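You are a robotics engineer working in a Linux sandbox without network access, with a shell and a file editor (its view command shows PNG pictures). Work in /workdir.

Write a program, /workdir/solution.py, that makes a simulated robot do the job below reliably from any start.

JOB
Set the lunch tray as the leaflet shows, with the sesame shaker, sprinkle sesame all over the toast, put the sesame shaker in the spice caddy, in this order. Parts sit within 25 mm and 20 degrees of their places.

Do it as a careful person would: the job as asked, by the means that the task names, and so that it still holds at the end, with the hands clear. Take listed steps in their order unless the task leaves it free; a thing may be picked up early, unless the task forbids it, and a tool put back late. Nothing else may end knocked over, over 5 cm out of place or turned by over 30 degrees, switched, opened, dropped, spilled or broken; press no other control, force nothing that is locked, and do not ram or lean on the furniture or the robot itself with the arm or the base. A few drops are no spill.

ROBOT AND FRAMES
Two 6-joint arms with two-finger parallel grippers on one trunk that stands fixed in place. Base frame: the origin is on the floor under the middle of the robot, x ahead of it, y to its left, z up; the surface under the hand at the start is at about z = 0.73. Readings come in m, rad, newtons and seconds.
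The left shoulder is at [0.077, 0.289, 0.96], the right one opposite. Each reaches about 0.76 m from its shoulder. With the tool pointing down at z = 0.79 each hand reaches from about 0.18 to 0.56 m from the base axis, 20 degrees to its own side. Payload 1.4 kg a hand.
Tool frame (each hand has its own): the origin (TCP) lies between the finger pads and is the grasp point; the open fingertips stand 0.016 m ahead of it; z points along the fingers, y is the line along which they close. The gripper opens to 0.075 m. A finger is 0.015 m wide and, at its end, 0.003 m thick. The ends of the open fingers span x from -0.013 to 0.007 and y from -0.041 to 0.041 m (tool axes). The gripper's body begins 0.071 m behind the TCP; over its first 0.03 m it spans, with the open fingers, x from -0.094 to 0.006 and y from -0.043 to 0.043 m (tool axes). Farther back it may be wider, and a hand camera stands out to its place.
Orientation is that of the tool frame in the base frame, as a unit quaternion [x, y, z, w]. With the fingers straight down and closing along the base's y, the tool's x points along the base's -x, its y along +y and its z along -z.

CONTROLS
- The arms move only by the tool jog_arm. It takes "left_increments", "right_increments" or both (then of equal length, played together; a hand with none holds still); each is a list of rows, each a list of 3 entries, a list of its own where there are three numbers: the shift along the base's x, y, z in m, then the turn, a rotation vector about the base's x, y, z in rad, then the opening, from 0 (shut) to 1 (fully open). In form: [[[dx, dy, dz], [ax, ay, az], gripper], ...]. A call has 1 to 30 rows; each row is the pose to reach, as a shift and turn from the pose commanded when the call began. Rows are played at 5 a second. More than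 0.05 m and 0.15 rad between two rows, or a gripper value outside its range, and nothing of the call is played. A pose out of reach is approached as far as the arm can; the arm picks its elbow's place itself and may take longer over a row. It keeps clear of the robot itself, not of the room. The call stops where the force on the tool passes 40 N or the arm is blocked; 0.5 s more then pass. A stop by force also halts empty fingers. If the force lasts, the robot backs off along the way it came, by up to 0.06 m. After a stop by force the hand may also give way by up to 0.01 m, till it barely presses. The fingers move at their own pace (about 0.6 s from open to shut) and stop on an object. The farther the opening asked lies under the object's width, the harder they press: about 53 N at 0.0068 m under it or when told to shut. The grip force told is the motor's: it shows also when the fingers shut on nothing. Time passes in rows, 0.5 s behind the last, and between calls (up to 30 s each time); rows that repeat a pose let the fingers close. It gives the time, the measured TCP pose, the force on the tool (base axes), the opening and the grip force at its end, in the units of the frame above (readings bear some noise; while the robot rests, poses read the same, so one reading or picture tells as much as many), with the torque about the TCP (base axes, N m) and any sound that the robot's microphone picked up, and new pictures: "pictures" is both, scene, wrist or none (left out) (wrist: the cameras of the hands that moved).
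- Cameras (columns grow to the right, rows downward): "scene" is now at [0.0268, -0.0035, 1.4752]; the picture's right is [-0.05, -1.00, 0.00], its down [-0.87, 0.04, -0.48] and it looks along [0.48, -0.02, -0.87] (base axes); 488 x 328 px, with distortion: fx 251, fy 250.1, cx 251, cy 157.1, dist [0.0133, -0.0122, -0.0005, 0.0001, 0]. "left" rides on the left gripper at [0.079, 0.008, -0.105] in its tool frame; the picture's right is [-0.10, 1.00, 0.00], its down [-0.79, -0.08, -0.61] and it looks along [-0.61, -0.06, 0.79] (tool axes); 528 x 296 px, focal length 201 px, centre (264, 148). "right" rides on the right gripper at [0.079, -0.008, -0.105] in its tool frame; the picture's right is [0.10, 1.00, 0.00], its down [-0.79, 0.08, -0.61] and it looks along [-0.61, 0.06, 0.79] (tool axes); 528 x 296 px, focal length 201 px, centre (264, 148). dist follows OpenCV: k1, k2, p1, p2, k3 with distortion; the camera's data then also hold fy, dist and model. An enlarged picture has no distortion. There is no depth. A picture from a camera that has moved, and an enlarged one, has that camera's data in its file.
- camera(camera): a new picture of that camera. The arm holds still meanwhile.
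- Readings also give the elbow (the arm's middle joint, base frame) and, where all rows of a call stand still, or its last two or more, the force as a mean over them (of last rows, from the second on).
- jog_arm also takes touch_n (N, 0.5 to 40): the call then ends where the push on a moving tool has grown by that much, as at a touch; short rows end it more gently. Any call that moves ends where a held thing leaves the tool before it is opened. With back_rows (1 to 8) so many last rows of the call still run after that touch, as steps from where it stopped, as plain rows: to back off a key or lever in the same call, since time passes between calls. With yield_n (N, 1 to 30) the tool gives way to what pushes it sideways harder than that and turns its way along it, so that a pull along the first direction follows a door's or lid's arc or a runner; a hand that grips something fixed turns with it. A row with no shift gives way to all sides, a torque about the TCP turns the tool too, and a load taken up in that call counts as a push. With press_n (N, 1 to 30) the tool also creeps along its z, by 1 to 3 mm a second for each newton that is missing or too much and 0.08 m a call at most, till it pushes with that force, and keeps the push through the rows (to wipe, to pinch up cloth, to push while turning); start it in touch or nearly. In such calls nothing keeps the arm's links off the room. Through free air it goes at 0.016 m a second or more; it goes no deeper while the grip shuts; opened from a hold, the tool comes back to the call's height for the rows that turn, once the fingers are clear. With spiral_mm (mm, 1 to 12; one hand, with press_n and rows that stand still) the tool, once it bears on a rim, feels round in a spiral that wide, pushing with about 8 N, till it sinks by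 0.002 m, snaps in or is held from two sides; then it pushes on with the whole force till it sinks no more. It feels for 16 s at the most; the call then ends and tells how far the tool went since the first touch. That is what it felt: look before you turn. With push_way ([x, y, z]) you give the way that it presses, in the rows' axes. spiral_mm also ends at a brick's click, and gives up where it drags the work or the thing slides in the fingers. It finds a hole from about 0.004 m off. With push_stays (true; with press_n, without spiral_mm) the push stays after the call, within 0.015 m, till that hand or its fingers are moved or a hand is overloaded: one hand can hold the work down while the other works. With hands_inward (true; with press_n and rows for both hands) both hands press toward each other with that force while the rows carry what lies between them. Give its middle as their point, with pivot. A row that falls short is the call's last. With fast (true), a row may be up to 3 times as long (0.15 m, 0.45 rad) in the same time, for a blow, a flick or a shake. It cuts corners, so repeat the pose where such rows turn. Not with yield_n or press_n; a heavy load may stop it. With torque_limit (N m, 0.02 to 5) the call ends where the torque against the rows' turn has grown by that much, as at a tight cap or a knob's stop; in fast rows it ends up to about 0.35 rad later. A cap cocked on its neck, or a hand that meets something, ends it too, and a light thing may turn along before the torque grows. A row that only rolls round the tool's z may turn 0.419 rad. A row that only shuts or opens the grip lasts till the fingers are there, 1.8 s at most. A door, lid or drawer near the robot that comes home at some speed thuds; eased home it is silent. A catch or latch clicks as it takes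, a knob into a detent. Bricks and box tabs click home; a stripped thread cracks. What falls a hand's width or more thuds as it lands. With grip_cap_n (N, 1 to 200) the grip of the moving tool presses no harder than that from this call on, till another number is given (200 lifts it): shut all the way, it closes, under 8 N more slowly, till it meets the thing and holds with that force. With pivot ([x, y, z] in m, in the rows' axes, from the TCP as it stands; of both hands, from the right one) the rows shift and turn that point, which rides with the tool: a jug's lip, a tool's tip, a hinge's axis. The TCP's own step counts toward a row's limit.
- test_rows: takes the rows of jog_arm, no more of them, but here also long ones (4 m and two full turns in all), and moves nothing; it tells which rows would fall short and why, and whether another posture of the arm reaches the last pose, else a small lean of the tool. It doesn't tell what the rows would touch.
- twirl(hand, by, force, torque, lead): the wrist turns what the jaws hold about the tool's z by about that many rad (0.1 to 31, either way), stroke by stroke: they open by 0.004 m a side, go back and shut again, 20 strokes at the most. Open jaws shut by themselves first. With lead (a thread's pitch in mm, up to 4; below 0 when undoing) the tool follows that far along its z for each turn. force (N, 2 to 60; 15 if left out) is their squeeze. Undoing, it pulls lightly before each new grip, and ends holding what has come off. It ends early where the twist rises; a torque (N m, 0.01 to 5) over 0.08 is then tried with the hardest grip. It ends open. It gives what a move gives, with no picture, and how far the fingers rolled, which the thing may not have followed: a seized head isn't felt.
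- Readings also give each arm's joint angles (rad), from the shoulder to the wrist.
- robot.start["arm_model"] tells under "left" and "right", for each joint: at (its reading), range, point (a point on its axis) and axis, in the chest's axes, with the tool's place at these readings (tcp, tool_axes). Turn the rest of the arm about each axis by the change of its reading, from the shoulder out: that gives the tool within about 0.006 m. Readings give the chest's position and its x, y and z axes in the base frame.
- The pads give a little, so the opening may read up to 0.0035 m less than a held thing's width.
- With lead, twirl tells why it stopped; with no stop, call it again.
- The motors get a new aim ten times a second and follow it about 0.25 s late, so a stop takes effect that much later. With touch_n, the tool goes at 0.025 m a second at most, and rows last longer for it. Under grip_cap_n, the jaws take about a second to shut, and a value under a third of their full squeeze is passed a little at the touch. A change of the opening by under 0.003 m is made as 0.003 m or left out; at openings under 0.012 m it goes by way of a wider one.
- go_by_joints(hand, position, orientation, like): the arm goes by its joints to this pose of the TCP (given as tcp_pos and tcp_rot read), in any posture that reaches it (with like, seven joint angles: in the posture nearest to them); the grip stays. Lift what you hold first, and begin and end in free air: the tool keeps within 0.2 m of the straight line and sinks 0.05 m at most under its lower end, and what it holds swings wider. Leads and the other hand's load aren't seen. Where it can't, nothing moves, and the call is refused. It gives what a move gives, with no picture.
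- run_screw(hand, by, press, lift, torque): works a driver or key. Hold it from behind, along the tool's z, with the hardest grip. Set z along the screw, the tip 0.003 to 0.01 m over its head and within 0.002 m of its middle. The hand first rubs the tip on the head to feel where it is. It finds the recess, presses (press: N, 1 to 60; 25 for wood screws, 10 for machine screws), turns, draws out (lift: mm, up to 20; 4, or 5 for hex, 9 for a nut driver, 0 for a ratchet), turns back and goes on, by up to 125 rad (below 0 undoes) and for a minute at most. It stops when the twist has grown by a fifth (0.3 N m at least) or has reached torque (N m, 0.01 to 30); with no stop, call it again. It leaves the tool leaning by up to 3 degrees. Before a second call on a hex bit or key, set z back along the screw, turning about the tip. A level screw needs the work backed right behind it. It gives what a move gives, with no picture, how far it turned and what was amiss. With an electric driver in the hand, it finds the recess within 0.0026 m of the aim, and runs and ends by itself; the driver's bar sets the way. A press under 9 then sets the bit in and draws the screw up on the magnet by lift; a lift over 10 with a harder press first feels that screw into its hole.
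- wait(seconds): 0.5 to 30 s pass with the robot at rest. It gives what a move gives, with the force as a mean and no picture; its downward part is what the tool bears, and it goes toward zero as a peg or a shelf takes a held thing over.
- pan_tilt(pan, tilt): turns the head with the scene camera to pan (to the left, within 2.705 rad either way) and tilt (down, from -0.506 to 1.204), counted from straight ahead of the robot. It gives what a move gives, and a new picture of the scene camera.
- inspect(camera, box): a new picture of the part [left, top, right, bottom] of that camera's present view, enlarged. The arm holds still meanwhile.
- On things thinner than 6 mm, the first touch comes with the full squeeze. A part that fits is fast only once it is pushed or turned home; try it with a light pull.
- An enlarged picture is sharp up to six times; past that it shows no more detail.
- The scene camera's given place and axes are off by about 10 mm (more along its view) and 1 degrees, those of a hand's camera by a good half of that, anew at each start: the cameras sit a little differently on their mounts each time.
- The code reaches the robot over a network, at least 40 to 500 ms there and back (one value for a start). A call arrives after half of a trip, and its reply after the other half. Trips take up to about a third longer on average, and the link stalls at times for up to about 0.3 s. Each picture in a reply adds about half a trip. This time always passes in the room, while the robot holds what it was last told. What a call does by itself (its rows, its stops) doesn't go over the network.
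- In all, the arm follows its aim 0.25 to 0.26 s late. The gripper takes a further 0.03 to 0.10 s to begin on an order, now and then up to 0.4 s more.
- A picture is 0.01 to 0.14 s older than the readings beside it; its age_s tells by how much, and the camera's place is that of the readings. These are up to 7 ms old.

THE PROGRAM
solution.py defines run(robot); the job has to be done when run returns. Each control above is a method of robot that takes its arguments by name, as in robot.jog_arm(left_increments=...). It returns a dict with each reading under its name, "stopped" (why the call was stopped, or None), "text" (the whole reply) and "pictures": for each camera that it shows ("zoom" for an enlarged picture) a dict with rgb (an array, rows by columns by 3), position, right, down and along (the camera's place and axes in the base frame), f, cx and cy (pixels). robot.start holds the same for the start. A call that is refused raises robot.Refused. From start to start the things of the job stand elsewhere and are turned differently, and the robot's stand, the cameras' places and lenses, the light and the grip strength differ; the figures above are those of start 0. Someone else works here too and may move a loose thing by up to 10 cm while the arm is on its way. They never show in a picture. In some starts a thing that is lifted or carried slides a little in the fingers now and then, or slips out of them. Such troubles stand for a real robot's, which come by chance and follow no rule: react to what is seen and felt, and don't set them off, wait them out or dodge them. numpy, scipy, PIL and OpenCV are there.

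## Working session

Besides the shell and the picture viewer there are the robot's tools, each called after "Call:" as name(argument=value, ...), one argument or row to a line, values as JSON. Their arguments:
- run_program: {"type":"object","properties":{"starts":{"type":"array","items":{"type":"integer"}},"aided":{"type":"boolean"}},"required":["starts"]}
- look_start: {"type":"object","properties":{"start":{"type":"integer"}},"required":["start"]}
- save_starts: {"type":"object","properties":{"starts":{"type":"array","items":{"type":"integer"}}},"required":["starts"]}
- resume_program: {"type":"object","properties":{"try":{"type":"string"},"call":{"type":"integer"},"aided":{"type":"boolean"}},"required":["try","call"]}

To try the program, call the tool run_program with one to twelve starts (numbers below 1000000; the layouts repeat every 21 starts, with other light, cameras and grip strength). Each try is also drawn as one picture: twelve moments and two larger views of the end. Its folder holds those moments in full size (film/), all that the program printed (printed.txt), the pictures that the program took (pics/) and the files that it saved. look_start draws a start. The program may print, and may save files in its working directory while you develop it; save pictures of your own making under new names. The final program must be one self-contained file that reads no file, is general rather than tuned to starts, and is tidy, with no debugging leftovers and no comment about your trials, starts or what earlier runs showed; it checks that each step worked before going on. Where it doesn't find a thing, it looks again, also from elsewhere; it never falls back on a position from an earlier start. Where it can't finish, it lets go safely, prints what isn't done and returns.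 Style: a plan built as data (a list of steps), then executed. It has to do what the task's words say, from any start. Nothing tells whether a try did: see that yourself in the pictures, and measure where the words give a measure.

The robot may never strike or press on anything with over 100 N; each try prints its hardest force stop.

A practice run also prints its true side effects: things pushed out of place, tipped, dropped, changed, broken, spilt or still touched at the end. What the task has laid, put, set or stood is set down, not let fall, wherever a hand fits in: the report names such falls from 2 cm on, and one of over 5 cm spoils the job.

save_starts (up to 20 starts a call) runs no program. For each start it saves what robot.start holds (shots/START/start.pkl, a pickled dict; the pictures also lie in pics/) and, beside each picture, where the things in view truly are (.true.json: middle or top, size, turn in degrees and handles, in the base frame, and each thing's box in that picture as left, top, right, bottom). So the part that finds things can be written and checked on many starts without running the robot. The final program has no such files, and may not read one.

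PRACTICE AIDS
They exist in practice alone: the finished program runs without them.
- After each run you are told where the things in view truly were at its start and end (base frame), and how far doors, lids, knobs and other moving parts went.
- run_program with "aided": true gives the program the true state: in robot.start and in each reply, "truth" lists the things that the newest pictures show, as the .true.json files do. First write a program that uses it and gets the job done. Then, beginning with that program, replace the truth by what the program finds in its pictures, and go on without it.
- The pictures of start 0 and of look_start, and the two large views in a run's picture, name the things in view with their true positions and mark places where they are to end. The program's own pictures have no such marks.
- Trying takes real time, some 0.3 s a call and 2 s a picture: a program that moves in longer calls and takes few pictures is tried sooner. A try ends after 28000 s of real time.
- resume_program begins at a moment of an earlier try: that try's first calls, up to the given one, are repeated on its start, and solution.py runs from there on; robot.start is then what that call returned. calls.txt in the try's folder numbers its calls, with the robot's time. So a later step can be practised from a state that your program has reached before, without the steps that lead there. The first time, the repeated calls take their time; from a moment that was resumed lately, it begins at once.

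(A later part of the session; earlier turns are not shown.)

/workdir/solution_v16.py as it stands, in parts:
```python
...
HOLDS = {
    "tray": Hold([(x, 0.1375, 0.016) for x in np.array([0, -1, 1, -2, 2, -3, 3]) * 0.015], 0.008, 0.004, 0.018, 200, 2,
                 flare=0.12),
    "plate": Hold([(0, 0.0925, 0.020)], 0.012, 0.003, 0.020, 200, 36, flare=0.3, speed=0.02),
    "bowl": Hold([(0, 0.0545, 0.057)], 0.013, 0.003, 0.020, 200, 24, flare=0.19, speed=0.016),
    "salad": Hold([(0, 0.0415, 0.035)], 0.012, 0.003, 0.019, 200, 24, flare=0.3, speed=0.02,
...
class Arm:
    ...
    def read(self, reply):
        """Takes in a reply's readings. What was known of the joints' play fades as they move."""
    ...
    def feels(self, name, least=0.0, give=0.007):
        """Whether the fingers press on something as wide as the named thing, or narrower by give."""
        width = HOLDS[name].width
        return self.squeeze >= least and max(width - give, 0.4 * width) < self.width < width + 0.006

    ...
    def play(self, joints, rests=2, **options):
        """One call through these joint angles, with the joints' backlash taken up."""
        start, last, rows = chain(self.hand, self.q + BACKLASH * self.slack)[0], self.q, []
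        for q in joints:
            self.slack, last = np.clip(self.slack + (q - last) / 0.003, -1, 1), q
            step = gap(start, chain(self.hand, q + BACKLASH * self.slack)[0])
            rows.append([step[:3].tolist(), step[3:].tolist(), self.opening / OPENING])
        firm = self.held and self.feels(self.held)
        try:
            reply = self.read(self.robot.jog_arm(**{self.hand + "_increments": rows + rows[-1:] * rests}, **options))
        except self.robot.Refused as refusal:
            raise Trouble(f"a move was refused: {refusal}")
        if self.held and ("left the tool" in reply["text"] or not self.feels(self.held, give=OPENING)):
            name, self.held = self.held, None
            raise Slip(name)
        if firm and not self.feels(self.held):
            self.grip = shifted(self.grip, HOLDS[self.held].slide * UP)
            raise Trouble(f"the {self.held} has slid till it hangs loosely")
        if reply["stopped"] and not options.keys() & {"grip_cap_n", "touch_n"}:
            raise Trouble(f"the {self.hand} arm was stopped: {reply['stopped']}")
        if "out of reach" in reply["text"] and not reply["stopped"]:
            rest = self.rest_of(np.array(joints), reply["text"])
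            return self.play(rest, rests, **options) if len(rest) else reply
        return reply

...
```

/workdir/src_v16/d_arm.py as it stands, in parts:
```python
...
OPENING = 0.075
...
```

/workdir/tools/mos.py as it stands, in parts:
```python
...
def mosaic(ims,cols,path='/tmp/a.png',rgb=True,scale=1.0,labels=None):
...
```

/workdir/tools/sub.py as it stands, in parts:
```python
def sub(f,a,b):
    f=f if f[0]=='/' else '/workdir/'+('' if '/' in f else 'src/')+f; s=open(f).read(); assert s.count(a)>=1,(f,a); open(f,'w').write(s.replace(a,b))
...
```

View /tmp/b.png

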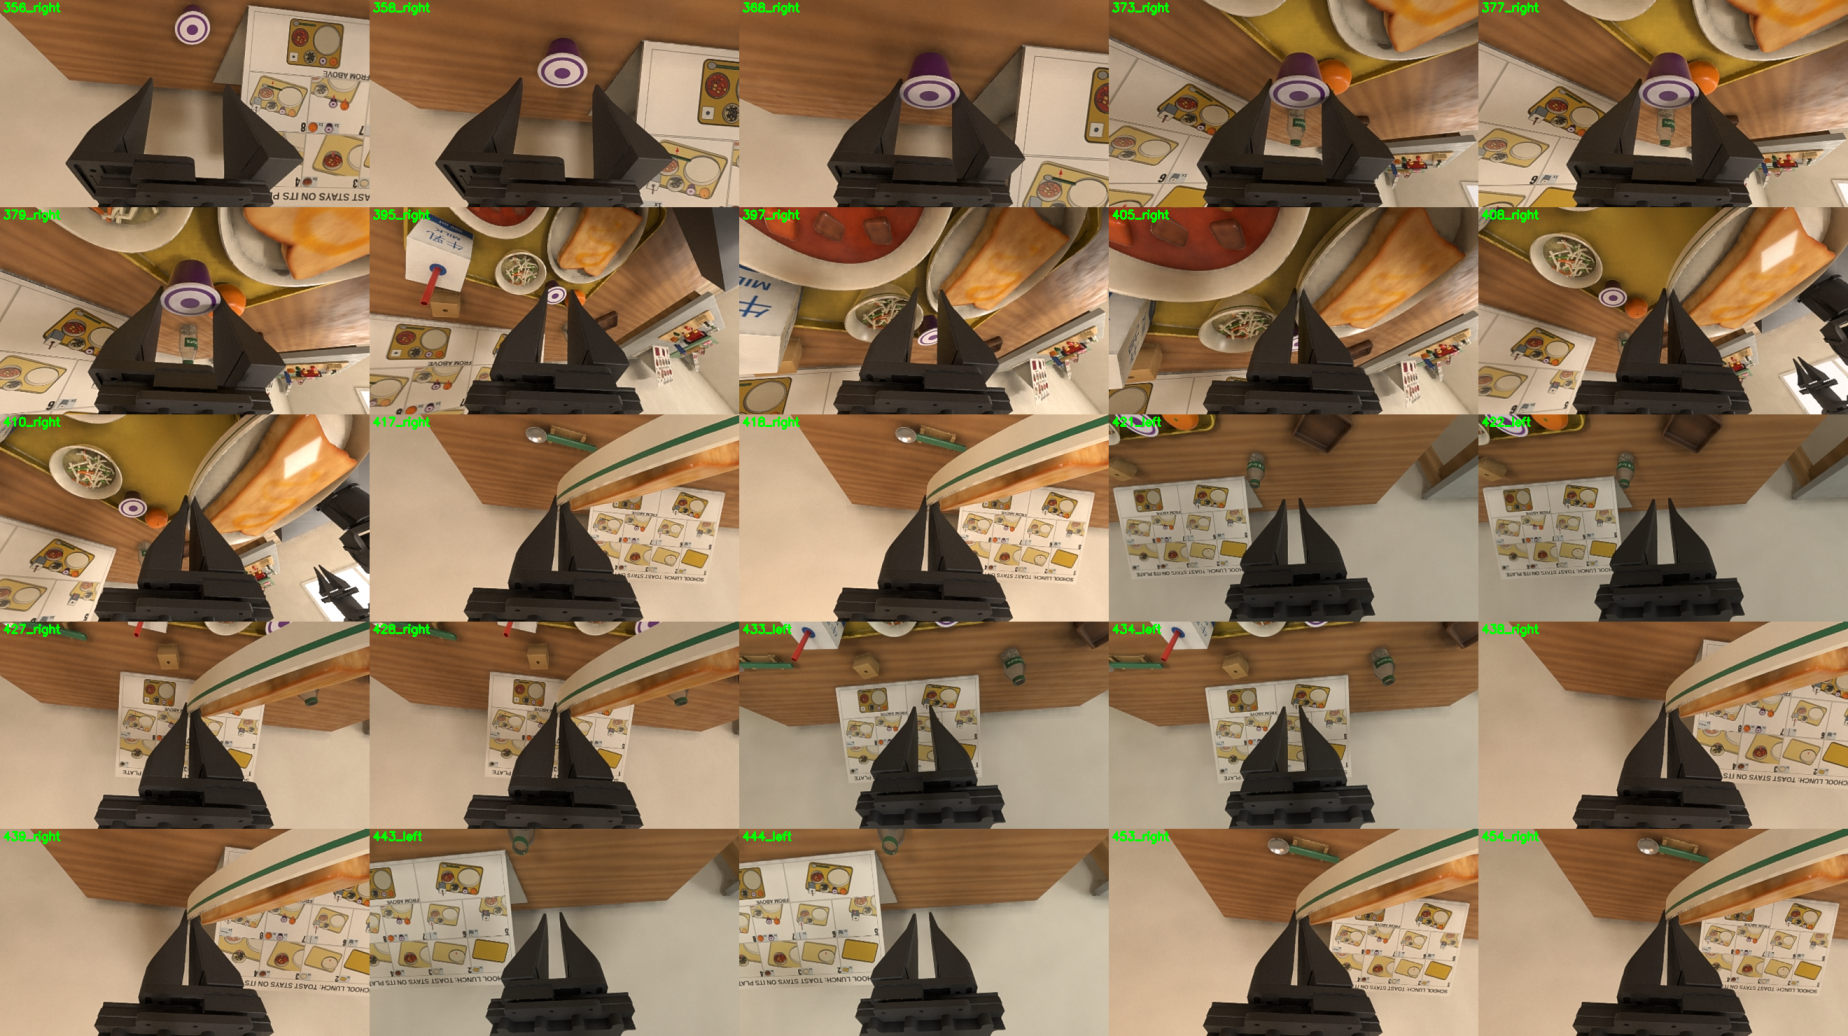

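View /tmp/a.png

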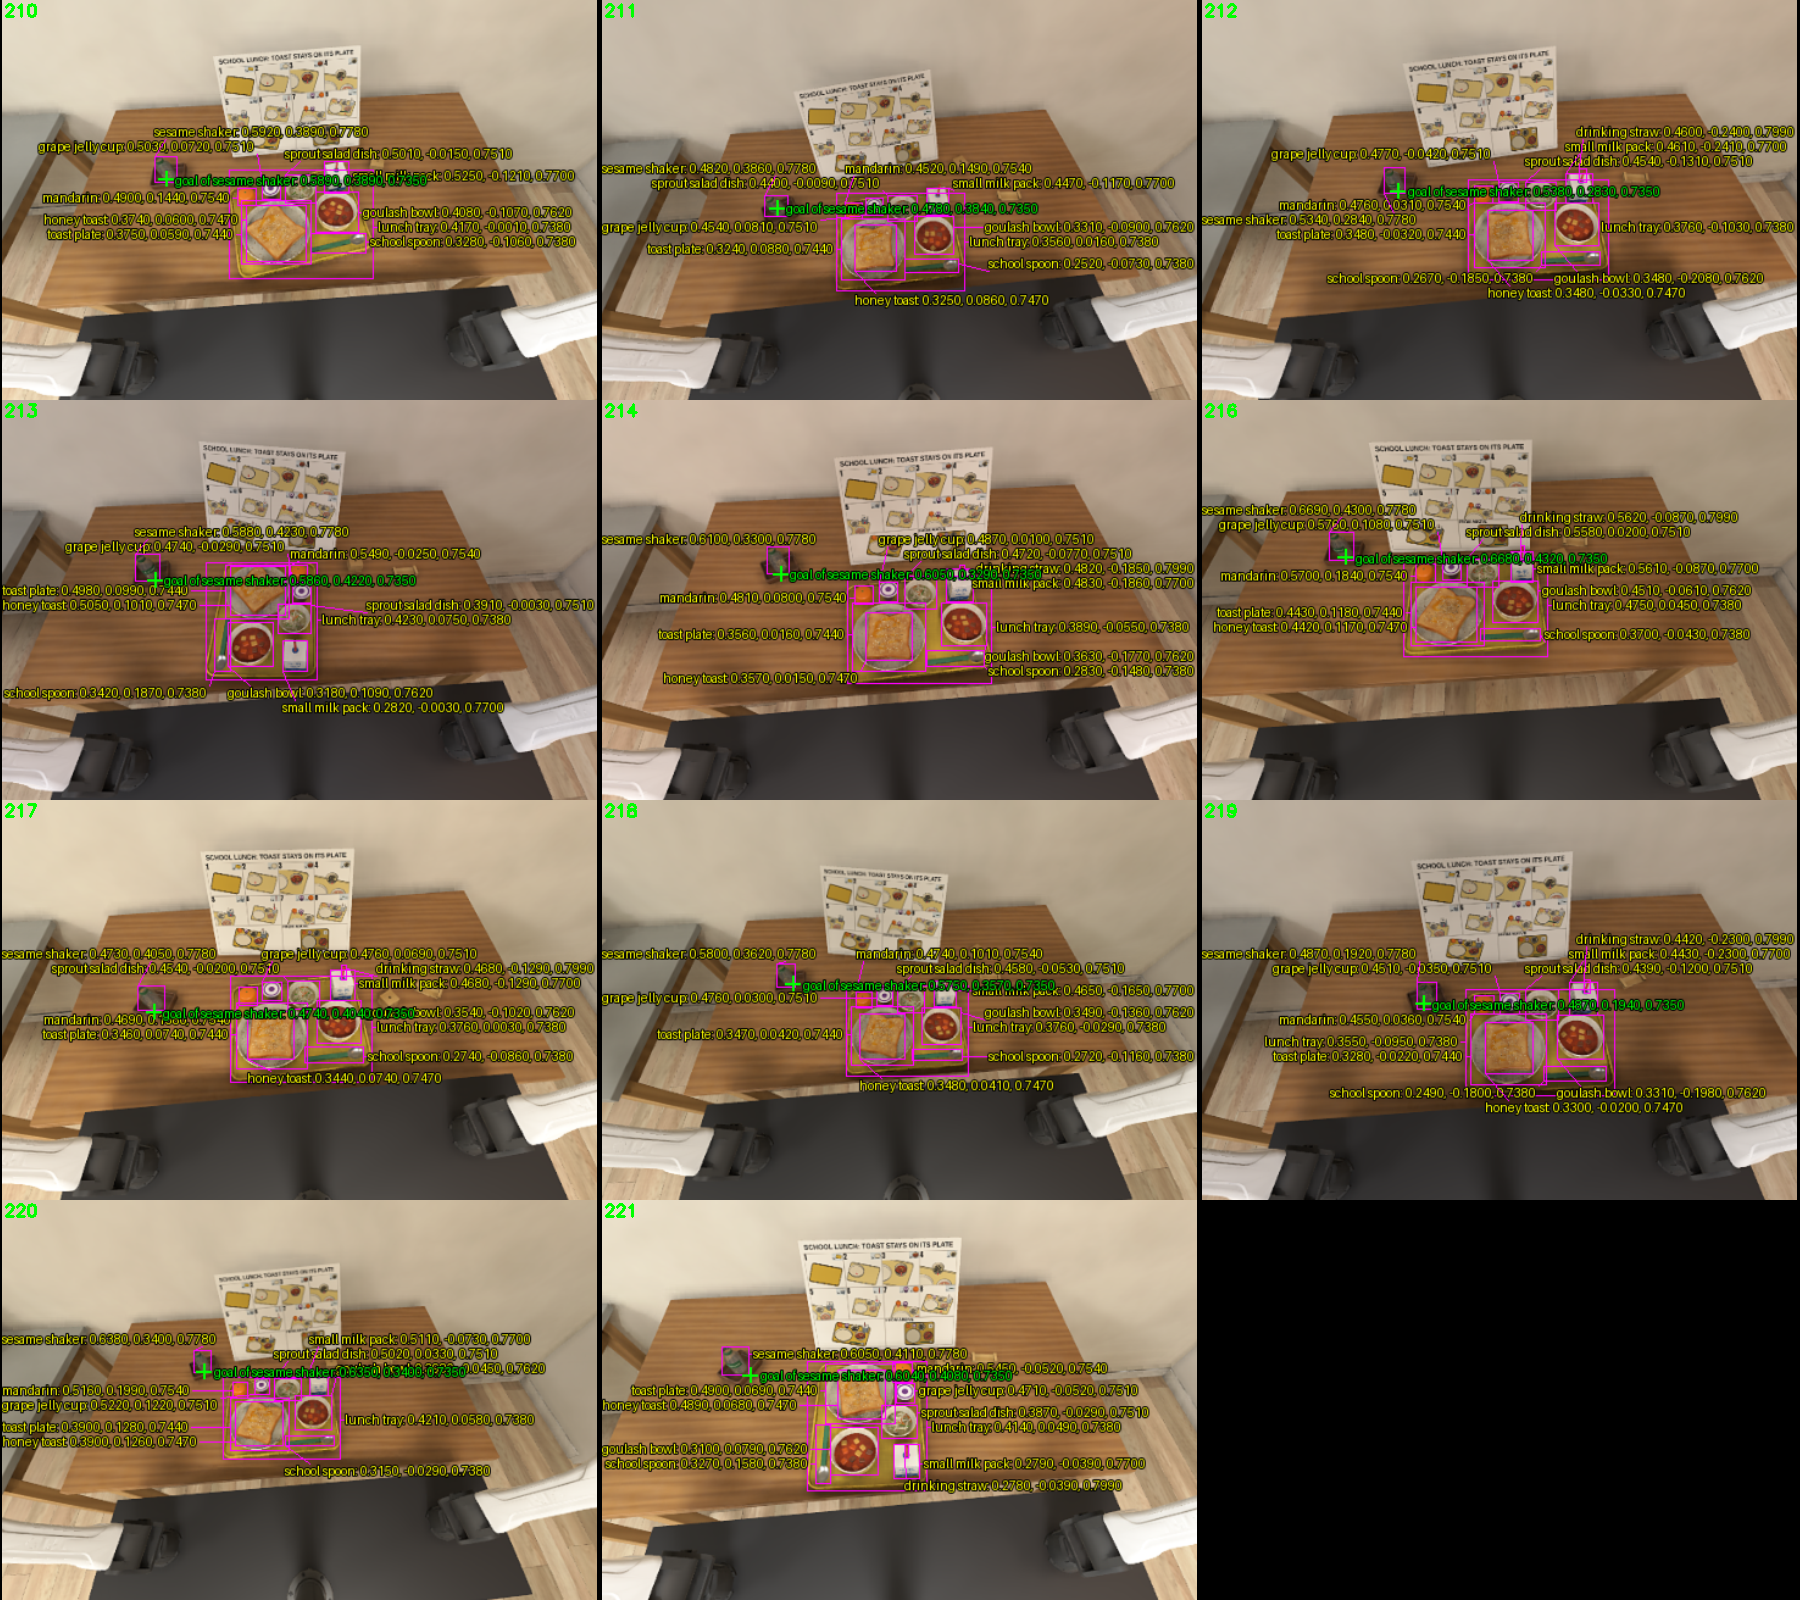

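```bash
cd /workdir; python3 - <<'E'
import glob,os
P=sorted((int(os.path.basename(f).split('_')[0]),os.path.basename(f)) for f in glob.glob('runs/084_start215/pics/*.png'))
P=[p for p in P if p[1].endswith(('left.png','right.png')) and p[0]>0]
L=[l.split() for l in open('runs/084_start215/calls.txt')]
C=[l for l in L if l[-1]=='camera']
print(len(P),len(C))
m={p[0]:int(c[0]) for p,c in zip(P,C)}
print({k:m[k] for k in (395,397,405,408,410,417)})
print(' ; '.join(' '.join(l) for l in L[m[397]-1:m[417]]))
E
cat > solution.py <<'E'
def run(robot):
    print(robot.start['text']); print(robot.start['stopped'])
    print(robot.wait(seconds=0.5)['text'])
E
```

```text
208 208
{395: 350, 397: 352, 405: 360, 408: 363, 410: 365, 417: 370}
352 695.4 s camera ; 353 697.2 s jog_arm ; 354 699.5 s jog_arm ; 355 701.1 s jog_arm ; 356 703.7 s jog_arm ; 357 706.1 s jog_arm ; 358 708.0 s jog_arm ; 359 709.6 s jog_arm ; 360 710.0 s camera ; 361 715.1 s jog_arm ; 362 718.6 s jog_arm ; 363 719.0 s camera ; 364 721.0 s jog_arm ; 365 721.4 s camera ; 366 727.6 s jog_arm ; 367 730.7 s jog_arm ; 368 735.6 s jog_arm ; 369 738.6 s jog_arm ; 370 738.9 s camera
```

Call:
resume_program(
  try="084_start215",
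  call=366,
)

```text
start 215: the program ran to its end; ended at 729 s after 1 calls; force stops 0; side effects: ln plate is still touched; picture: runs/085_start215/film.png
truly, at the start (base frame, m): lunch tray middle [0.289, 0.044, 0.738], turned -89.0 degrees; toast plate middle [0.257, 0.406, 0.74], turned -82.0 degrees; goulash bowl middle [0.229, -0.494, 0.758], turned 50.0 degrees; sprout salad dish middle [0.348, -0.239, 0.747], turned -93.0 degrees; small milk pack middle [0.34, -0.366, 0.766], turned -95.0 degrees; mandarin middle [0.237, -0.237, 0.75], turned 108.0 degrees; grape jelly cup middle [0.607, -0.288, 0.747], turned -149.0 degrees; school spoon middle [0.47, -0.318, 0.746], turned -97.0 degrees; drinking straw middle [0.5, -0.074, 0.797], turned -80.0 degrees; sesame shaker middle [0.518, 0.268, 0.773], turned -99.0 degrees; honey toast middle [0.257, 0.405, 0.743]; caddy top [0.448, 0.423, 0.735], turned -123.0 degrees; straw holder middle [0.499, -0.074, 0.747], turned -80.0 degrees; spoon rest middle [0.471, -0.311, 0.736], turned -97.0 degrees; school lunch leaflet middle [0.674, 0.002, 0.863], turned -90.0 degrees; spice caddy middle [0.448, 0.423, 0.741], turned -123.0 degrees
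truly, at the end (base frame, m): lunch tray middle [0.289, 0.044, 0.738], turned -89.0 degrees; toast plate middle [0.2, 0.126, 0.831], turned -59.0 degrees; goulash bowl middle [0.266, -0.06, 0.762], turned 46.0 degrees; sprout salad dish middle [0.378, 0.018, 0.751], turned -99.0 degrees; small milk pack middle [0.379, -0.091, 0.77], turned -90.0 degrees; mandarin middle [0.388, 0.178, 0.754], turned 63.0 degrees; grape jelly cup middle [0.389, 0.108, 0.751], turned -104.0 degrees; school spoon middle [0.47, -0.318, 0.746], turned -97.0 degrees; sesame shaker middle [0.518, 0.268, 0.773], turned -99.0 degrees; honey toast middle [0.209, 0.129, 0.826]; caddy top [0.448, 0.423, 0.735], turned -123.0 degrees; straw holder middle [0.499, -0.075, 0.747], turned -79.0 degrees; spice caddy middle [0.448, 0.423, 0.741], turned -123.0 degrees; school lunch leaflet middle [0.674, 0.002, 0.863], turned -90.0 degrees; spoon rest middle [0.471, -0.311, 0.736], turned -97.0 degrees
clock: 727.6
left_tcp_pos: [0.0972, 0.6241, 0.9415]
left_tcp_rot: [-0.667, 0.745, 0.004, 0.003]
left_force: [0.1, -0.7, -0.4]
left_mean force: [0.25, 0.31, -0.09]
left_ft_torque: [0.0, 0.0, 0.0]
left_width: 0.0133
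left_grip_force: 0.0
left_joint angles: [-1.456, 0.375, 0.0, 1.529, 1.227, 1.573, 0.005]
left_elbow: [0.0729, 0.4161, 1.2062]
right_tcp_pos: [0.2619, 0.0729, 0.7888]
right_tcp_rot: [-0.396, 0.893, 0.214, 0.018]
right_force: [2.8, 1.7, 8.2]
right_mean force: [1.82, 0.81, 7.85]
right_ft_torque: [0.37, 0.9, -0.28]
right_width: 0.009
right_grip_force: 59.2
right_joint angles: [0.925, 0.721, 0.0, 1.67, 0.501, 1.215, 0.134]
right_elbow: [0.1769, -0.145, 1.1582]
right joints allow a turn about the tool's z of: [1.92, -2.094]
chest position: [-0.0001, -0.0001, 0.9601]
chest axes: [[1.0, 0.0, 0.0], [0.0, 1.0, 0.0], [0.0, 0.0, 1.0]]
head pan, tilt: [-0.079, 0.998]
None
clock: 729.0
left_tcp_pos: [0.0972, 0.6241, 0.9415]
left_tcp_rot: [-0.667, 0.745, 0.004, 0.003]
left_force: [-0.3, 0.5, -0.1]
left_mean force: [-0.03, 0.01, 0.1]
left_ft_torque: [0.03, -0.02, -0.01]
left_width: 0.0133
left_grip_force: 0.1
left_joint angles: [-1.456, 0.375, 0.0, 1.529, 1.227, 1.573, 0.005]
left_elbow: [0.0729, 0.4161, 1.2062]
right_tcp_pos: [0.2619, 0.073, 0.7887]
right_tcp_rot: [-0.396, 0.893, 0.214, 0.018]
right_force: [1.2, 0.6, 7.9]
right_mean force: [1.97, 0.73, 7.59]
right_ft_torque: [0.37, 0.89, -0.26]
right_width: 0.009
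right_grip_force: 59.1
right_joint angles: [0.925, 0.721, 0.0, 1.67, 0.499, 1.215, 0.134]
right_elbow: [0.1769, -0.145, 1.1582]
chest position: [-0.0001, -0.0001, 0.9601]
chest axes: [[1.0, 0.0, 0.0], [0.0, 1.0, 0.0], [0.0, 0.0, 1.0]]
head pan, tilt: [-0.079, 0.998]
```

```bash
cd /workdir; cp solution_v16.py solution.py; python3 - <<'E'
import cv2,glob,sys,os,json,numpy as np
sys.path.insert(0,'/workdir/tools'); from mos import mosaic
S=[s for s in range(210,222) if s!=215]; ims=[]
for s in S:
    F=sorted(glob.glob(f'/workdir/runs/084_start{s}/pics/*_zoom.json'),key=lambda f:int(os.path.basename(f).split('_')[0]))
    J=[(f,json.load(open(f))) for f in F]
    top=max(j['f'] for f,j in J if j['position'][2]>1.3)
    f=[f for f,j in J if j['position'][2]>1.3 and j['f']>0.95*top][-1]
    ims.append(cv2.imread(f[:-5]+'.png')[:,60:430])
mosaic(ims,4,rgb=False,labels=S,scale=1.2)
E
```

```text
(no output)
```

View /tmp/a.png

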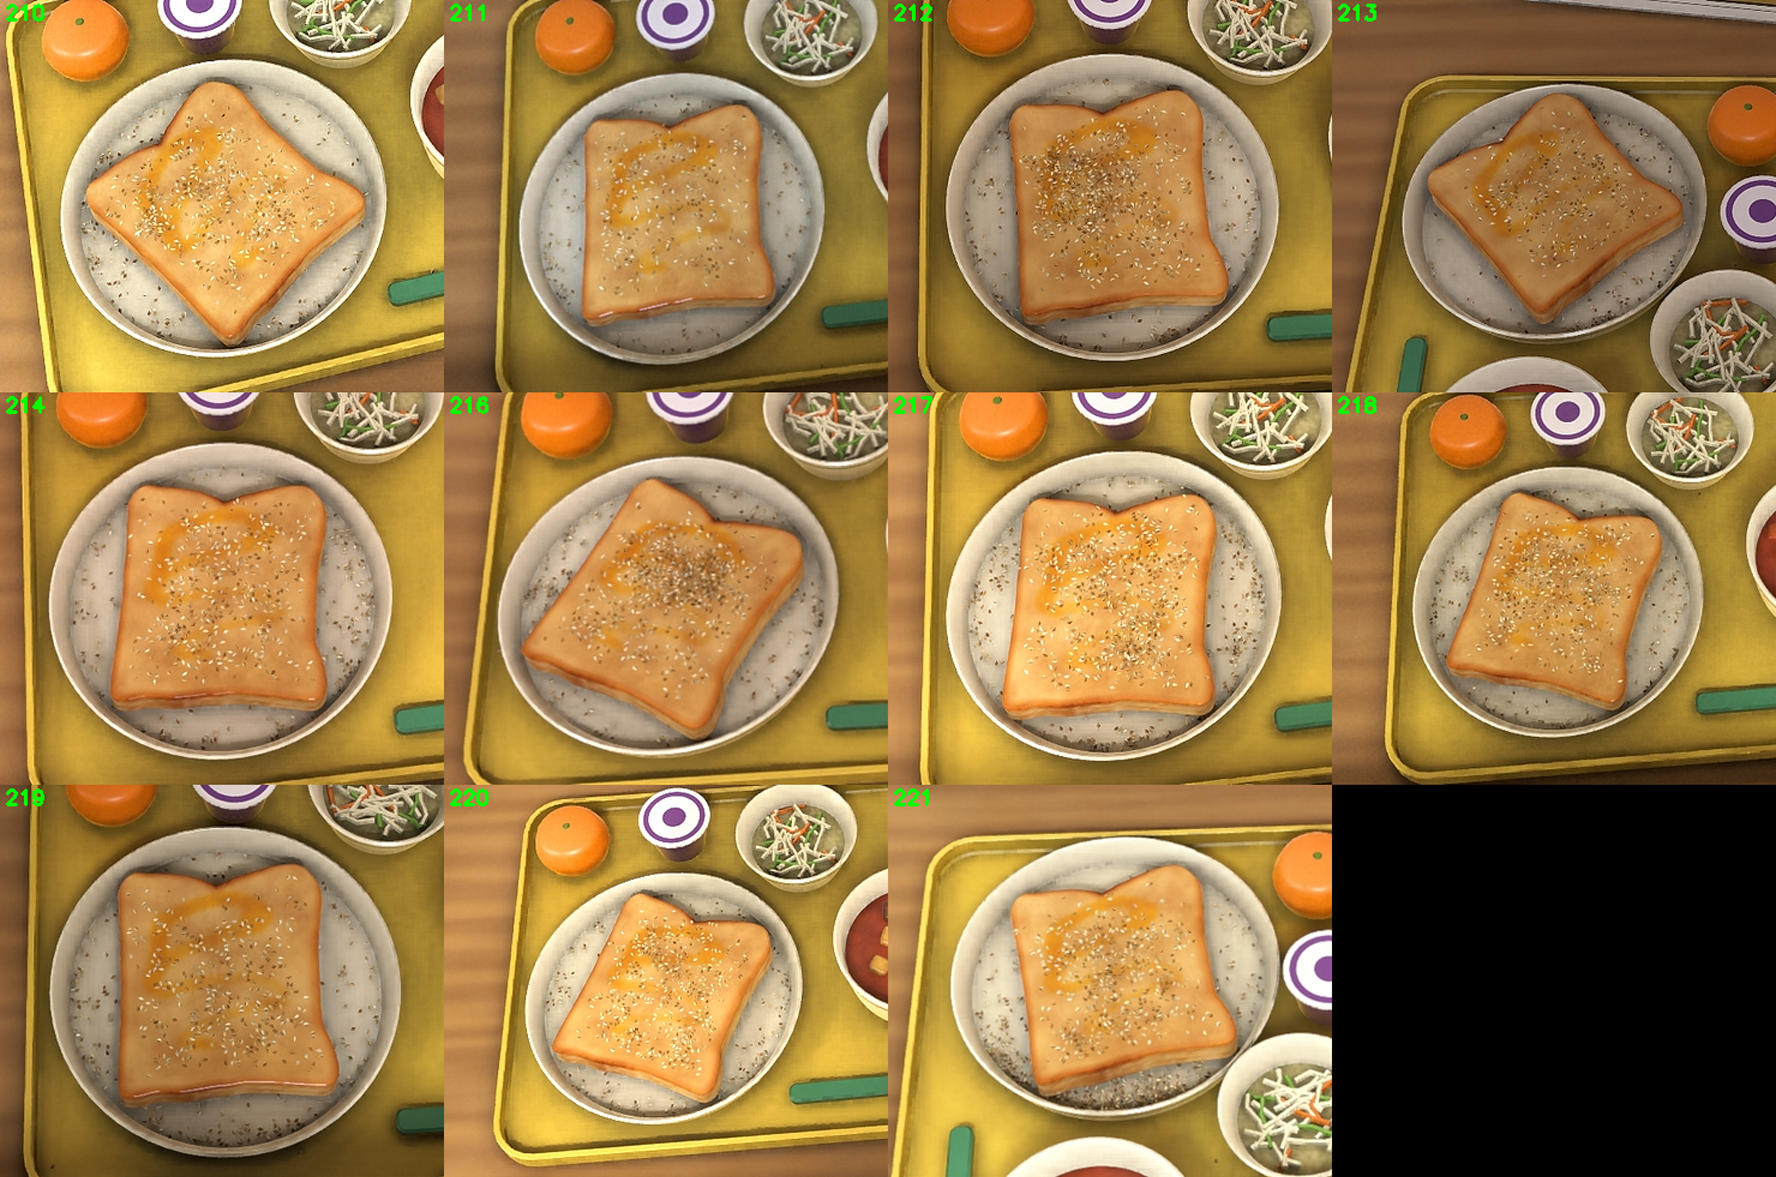

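```bash
cd /workdir; python3 - <<'E'
exec(open('/workdir/tools/sub.py').read())
sub('/workdir/src/d_arm.py','''("left the tool" in reply["text"] or not self.feels(self.held, give=OPENING)):''','''("left the tool" in reply["text"] or self.width <= 0.4 * HOLDS[self.held].width):''')
E
tools/build.sh; awk 'length>120' solution.py; diff solution_v16.py solution.py; cp solution.py solution_v17.py; python3 - <<'E'
import runpy,numpy as np
G=runpy.run_path('/workdir/solution.py')
for width,text in ((0.004,''),(0.009,''),(0.0003,''),(0.004,'the held thing left the tool')):
    a=G['Arm'].__new__(G['Arm']); q=np.array([0.9,0.7,1.6,0.5,1.2,0.1])
    class R:
        class Refused(Exception): pass
        def jog_arm(s,**k): return {'right_joint angles':np.insert(q,2,0),'right_width':width,'right_grip_force':59,'text':text,'stopped':None}
    a.__dict__.update(robot=R(),hand='right',errors=np.zeros(24),covariance=np.eye(24),slack=np.zeros(6),opening=0,held='plate',grip=np.eye(4),q=q,width=0.004,squeeze=59)
    try: a.play([q]); out='ok'
    except Exception as e: out=f'{type(e).__name__}: {e}'
    print(width,repr(text),'->',out,'| held',a.held)
E
```

```text
2263 solution.py
0.004 '' -> ok | held plate
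0.009 '' -> ok | held plate
0.0003 '' -> Slip: the plate slipped out of the fingers | held None
0.004 'the held thing left the tool' -> Slip: the plate slipped out of the fingers | held None
Traceback (most recent call last):
  File "<stdin>", line 2, in <module>
  File "<string>", line 2, in sub
AssertionError: ('/workdir/src/d_arm.py', '("left the tool" in reply["text"] or not self.feels(self.held, give=OPENING)):')
```

Call:
run_program(
  starts=[231],
)

```text
start 231: the program ran to its end; ended at 894 s after 500 calls; force stops 0; side effects: none; picture: runs/086_start231/film.png
truly, at the start (base frame, m): lunch tray middle [0.417, -0.001, 0.738], turned -80.0 degrees; toast plate middle [0.366, 0.338, 0.74], turned -78.0 degrees; goulash bowl middle [0.3, -0.295, 0.758], turned -89.0 degrees; sprout salad dish middle [0.428, -0.292, 0.747], turned -99.0 degrees; small milk pack middle [0.253, -0.449, 0.766], turned -90.0 degrees; mandarin middle [0.439, -0.428, 0.75], turned 102.0 degrees; grape jelly cup middle [0.451, -0.569, 0.747], turned -43.0 degrees; school spoon middle [0.532, -0.384, 0.746], turned -102.0 degrees; drinking straw middle [0.583, -0.26, 0.797], turned -108.0 degrees; sesame shaker middle [0.607, 0.265, 0.773], turned 20.0 degrees; honey toast middle [0.367, 0.338, 0.743]; caddy top [0.589, 0.389, 0.735], turned -86.0 degrees; spoon rest middle [0.533, -0.377, 0.736], turned -102.0 degrees
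truly, at the end (base frame, m): lunch tray middle [0.417, -0.001, 0.738], turned -80.0 degrees; toast plate middle [0.373, 0.062, 0.744], turned -50.0 degrees; goulash bowl middle [0.41, -0.106, 0.762], turned -100.0 degrees; sprout salad dish middle [0.502, -0.01, 0.751], turned -110.0 degrees; small milk pack middle [0.533, -0.128, 0.77], turned -80.0 degrees; mandarin middle [0.488, 0.141, 0.754], turned 96.0 degrees; grape jelly cup middle [0.505, 0.074, 0.751], turned -4.0 degrees; school spoon middle [0.326, -0.105, 0.738], turned -80.0 degrees; sesame shaker middle [0.591, 0.392, 0.778], turned 128.0 degrees; honey toast middle [0.373, 0.062, 0.747]; caddy top [0.589, 0.389, 0.735], turned -86.0 degrees
```

```bash
cd /workdir; python3 - <<'E'
exec(open('/workdir/tools/sub.py').read())
sub('/workdir/src/e_motion.py','''("left the tool" in reply["text"] or not self.feels(self.held, give=OPENING)):''','''("left the tool" in reply["text"] or self.width <= 0.4 * HOLDS[self.held].width):''')
E
tools/build.sh; awk 'length>120' solution.py; diff solution_v16.py solution.py; cp solution.py solution_v17.py; python3 - <<'E'
import runpy,numpy as np
for file in ('solution_v16.py','solution.py'):
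  G=runpy.run_path('/workdir/'+file); print(file)
  for width,text in ((0.004,''),(0.0091,''),(0.0003,''),(0.004,'the held thing left the tool')):
    a=G['Arm'].__new__(G['Arm']); q=np.array([0.9,0.7,1.6,0.5,1.2,0.1])
    class R:
        class Refused(Exception): pass
        def jog_arm(s,**k): return {'right_joint angles':np.insert(q,2,0),'right_width':width,'right_grip_force':59,'text':text,'stopped':None}
    a.__dict__.update(robot=R(),hand='right',errors=np.zeros(24),covariance=np.eye(24),slack=np.zeros(6),opening=0,held='plate',grip=np.eye(4),q=q,width=0.004,squeeze=59)
    try: a.play([q]); out='ok'
    except Exception as e: out=f'{type(e).__name__}: {e}'
    print('  ',width,repr(text),'->',out,'| held',a.held)
P=np.array([(-.072,-.031),(.106,-.025),(.025,.082),(.135,.089),(-.134,.097),(-.062,.099),(.086,-.107)])*1000
T={210:(417,-1,-80,375,59,408,-107,501,-15,525,-121,490,144,503,72,328,-106),211:(356,16,-89,324,88,331,-90,440,-9,447,-117,452,149,454,81,252,-73),212:(376,-103,-92,348,-32,348,-208,454,-131,461,-241,476,31,477,-42,267,-185),213:(423,75,175,498,99,318,109,391,-3,282,-3,549,-25,474,-29,342,187),214:(389,-55,-88,356,16,363,-177,472,-77,483,-186,481,80,487,10,283,-148),216:(475,45,-90,443,118,451,-61,558,20,561,-87,570,184,576,108,370,-43),217:(376,3,-88,346,74,354,-102,454,-20,468,-129,469,138,476,69,274,-86),218:(376,-29,-90,347,42,349,-136,458,-53,465,-165,474,101,476,30,272,-116),219:(355,-95,-91,328,-22,331,-198,439,-120,443,-230,455,36,451,-35,249,-180),220:(421,58,-90,390,128,398,-45,502,33,511,-73,516,199,522,122,315,-29),221:(414,49,178,490,69,310,79,387,-29,279,-39,545,-52,471,-52,327,158),231:(417,-1,-80,373,62,410,-106,502,-10,533,-128,488,141,505,74,326,-105)}
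for s,t in T.items():
    a=np.radians(t[2]); R=np.array([[np.cos(a),-np.sin(a)],[np.sin(a),np.cos(a)]])
    print(s,'worst mm %.0f'%np.linalg.norm((np.reshape(t[3:],(-1,2))-t[:2])@R-P,axis=1).max(),end='; ')
import cv2,glob,os,sys,json
sys.path.insert(0,'/workdir/tools'); from mos import mosaic
ims=[];S=[210,211,213,218,220,231]
def proj(j,p):
    d=np.array(p)-j['position']; return j['cx']+j['f']*(d@j['right'])/(d@j['along']), j['cy']+j['f']*(d@j['down'])/(d@j['along'])
for s in S+[231]:
    F=sorted(glob.glob(f'/workdir/runs/08[46]_start{s}/pics/*_zoom.json'),key=lambda f:int(os.path.basename(f).split('_')[0]))[-6:]
    t=T[s]; p=[t[9]/1000,t[10]/1000,0.81] if len(ims)<6 else [t[3]/1000,t[4]/1000,0.75]
    f=min(F,key=lambda f:np.abs(np.array(proj(json.load(open(f)),p))/[244,164]-1).max())
    ims.append(cv2.resize(cv2.getRectSubPix(cv2.imread(f[:-5]+'.png'),(180,180),proj(json.load(open(f)),p)),(360,360),interpolation=cv2.INTER_CUBIC))
mosaic(ims,4,rgb=False,labels=S+[231])
E
```

```text
2263 solution.py
942c942
<         if self.held and ("left the tool" in reply["text"] or not self.feels(self.held, give=OPENING)):
---
>         if self.held and ("left the tool" in reply["text"] or self.width <= 0.4 * HOLDS[self.held].width):
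solution_v16.py
   0.004 '' -> ok | held plate
   0.0091 '' -> Slip: the plate slipped out of the fingers | held None
   0.0003 '' -> Slip: the plate slipped out of the fingers | held None
   0.004 'the held thing left the tool' -> Slip: the plate slipped out of the fingers | held None
solution.py
   0.004 '' -> ok | held plate
   0.0091 '' -> Trouble: the plate has slid till it hangs loosely | held plate
   0.0003 '' -> Slip: the plate slipped out of the fingers | held None
   0.004 'the held thing left the tool' -> Slip: the plate slipped out of the fingers | held None
210 worst mm 6; 211 worst mm 3; 212 worst mm 4; 213 worst mm 8; 214 worst mm 16; 216 worst mm 5; 217 worst mm 5; 218 worst mm 4; 219 worst mm 4; 220 worst mm 7; 221 worst mm 9; 231 worst mm 11; 
```

View /tmp/a.png

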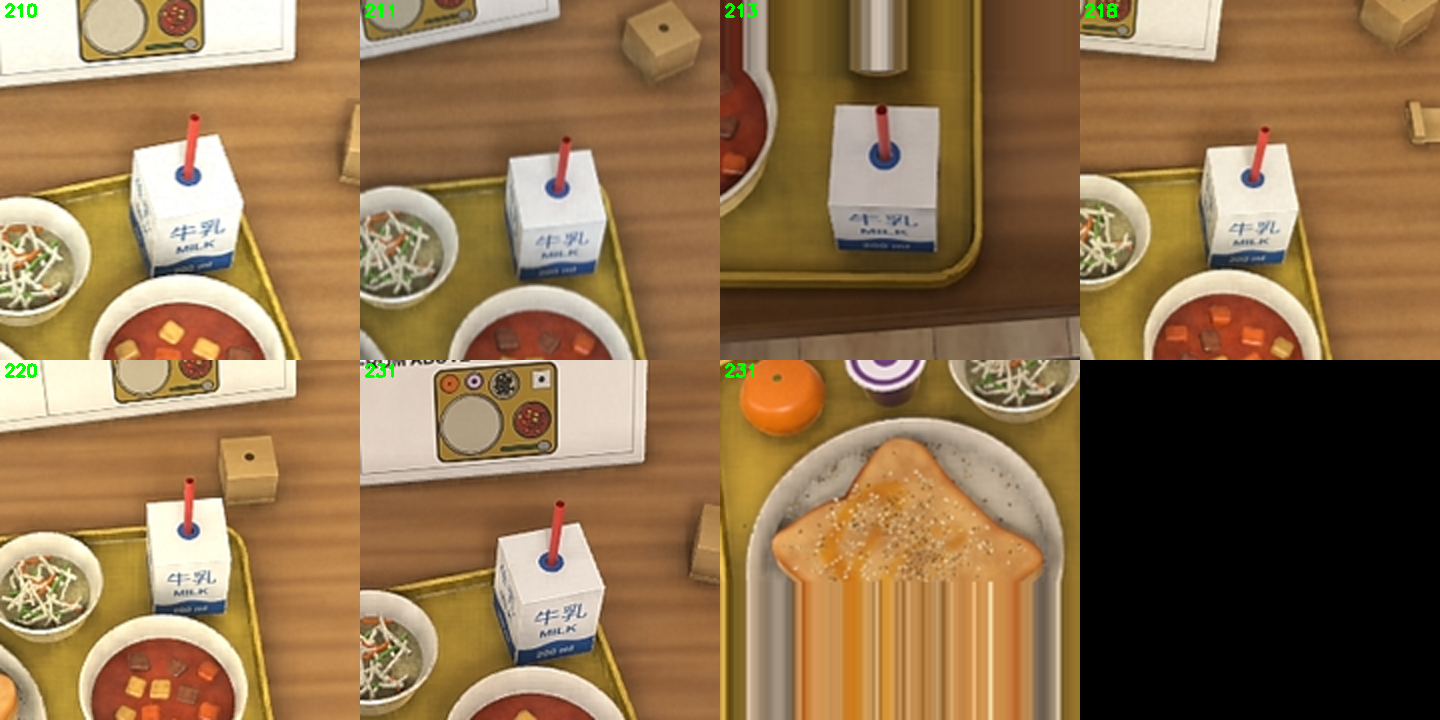

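```bash
cd /workdir; python3 - <<'E'
import cv2,glob,os,json
F=sorted(glob.glob('/workdir/runs/086_start231/pics/*_zoom.json'),key=lambda f:int(os.path.basename(f).split('_')[0]))
J=[(f,json.load(open(f))) for f in F]
top=max(j['f'] for f,j in J if j['position'][2]>1.3)
f=[f for f,j in J if j['position'][2]>1.3 and j['f']>0.95*top][-1]
cv2.imwrite('/tmp/a.png',cv2.imread(f[:-5]+'.png'))
E
cmp solution.py solution_v17.py && grep -c -E "open\(|truth|pickle" solution.py
```

```text
0
```

View /tmp/a.png

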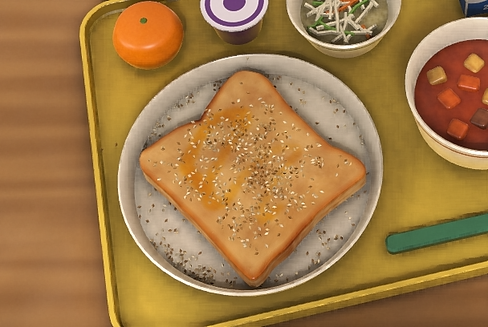

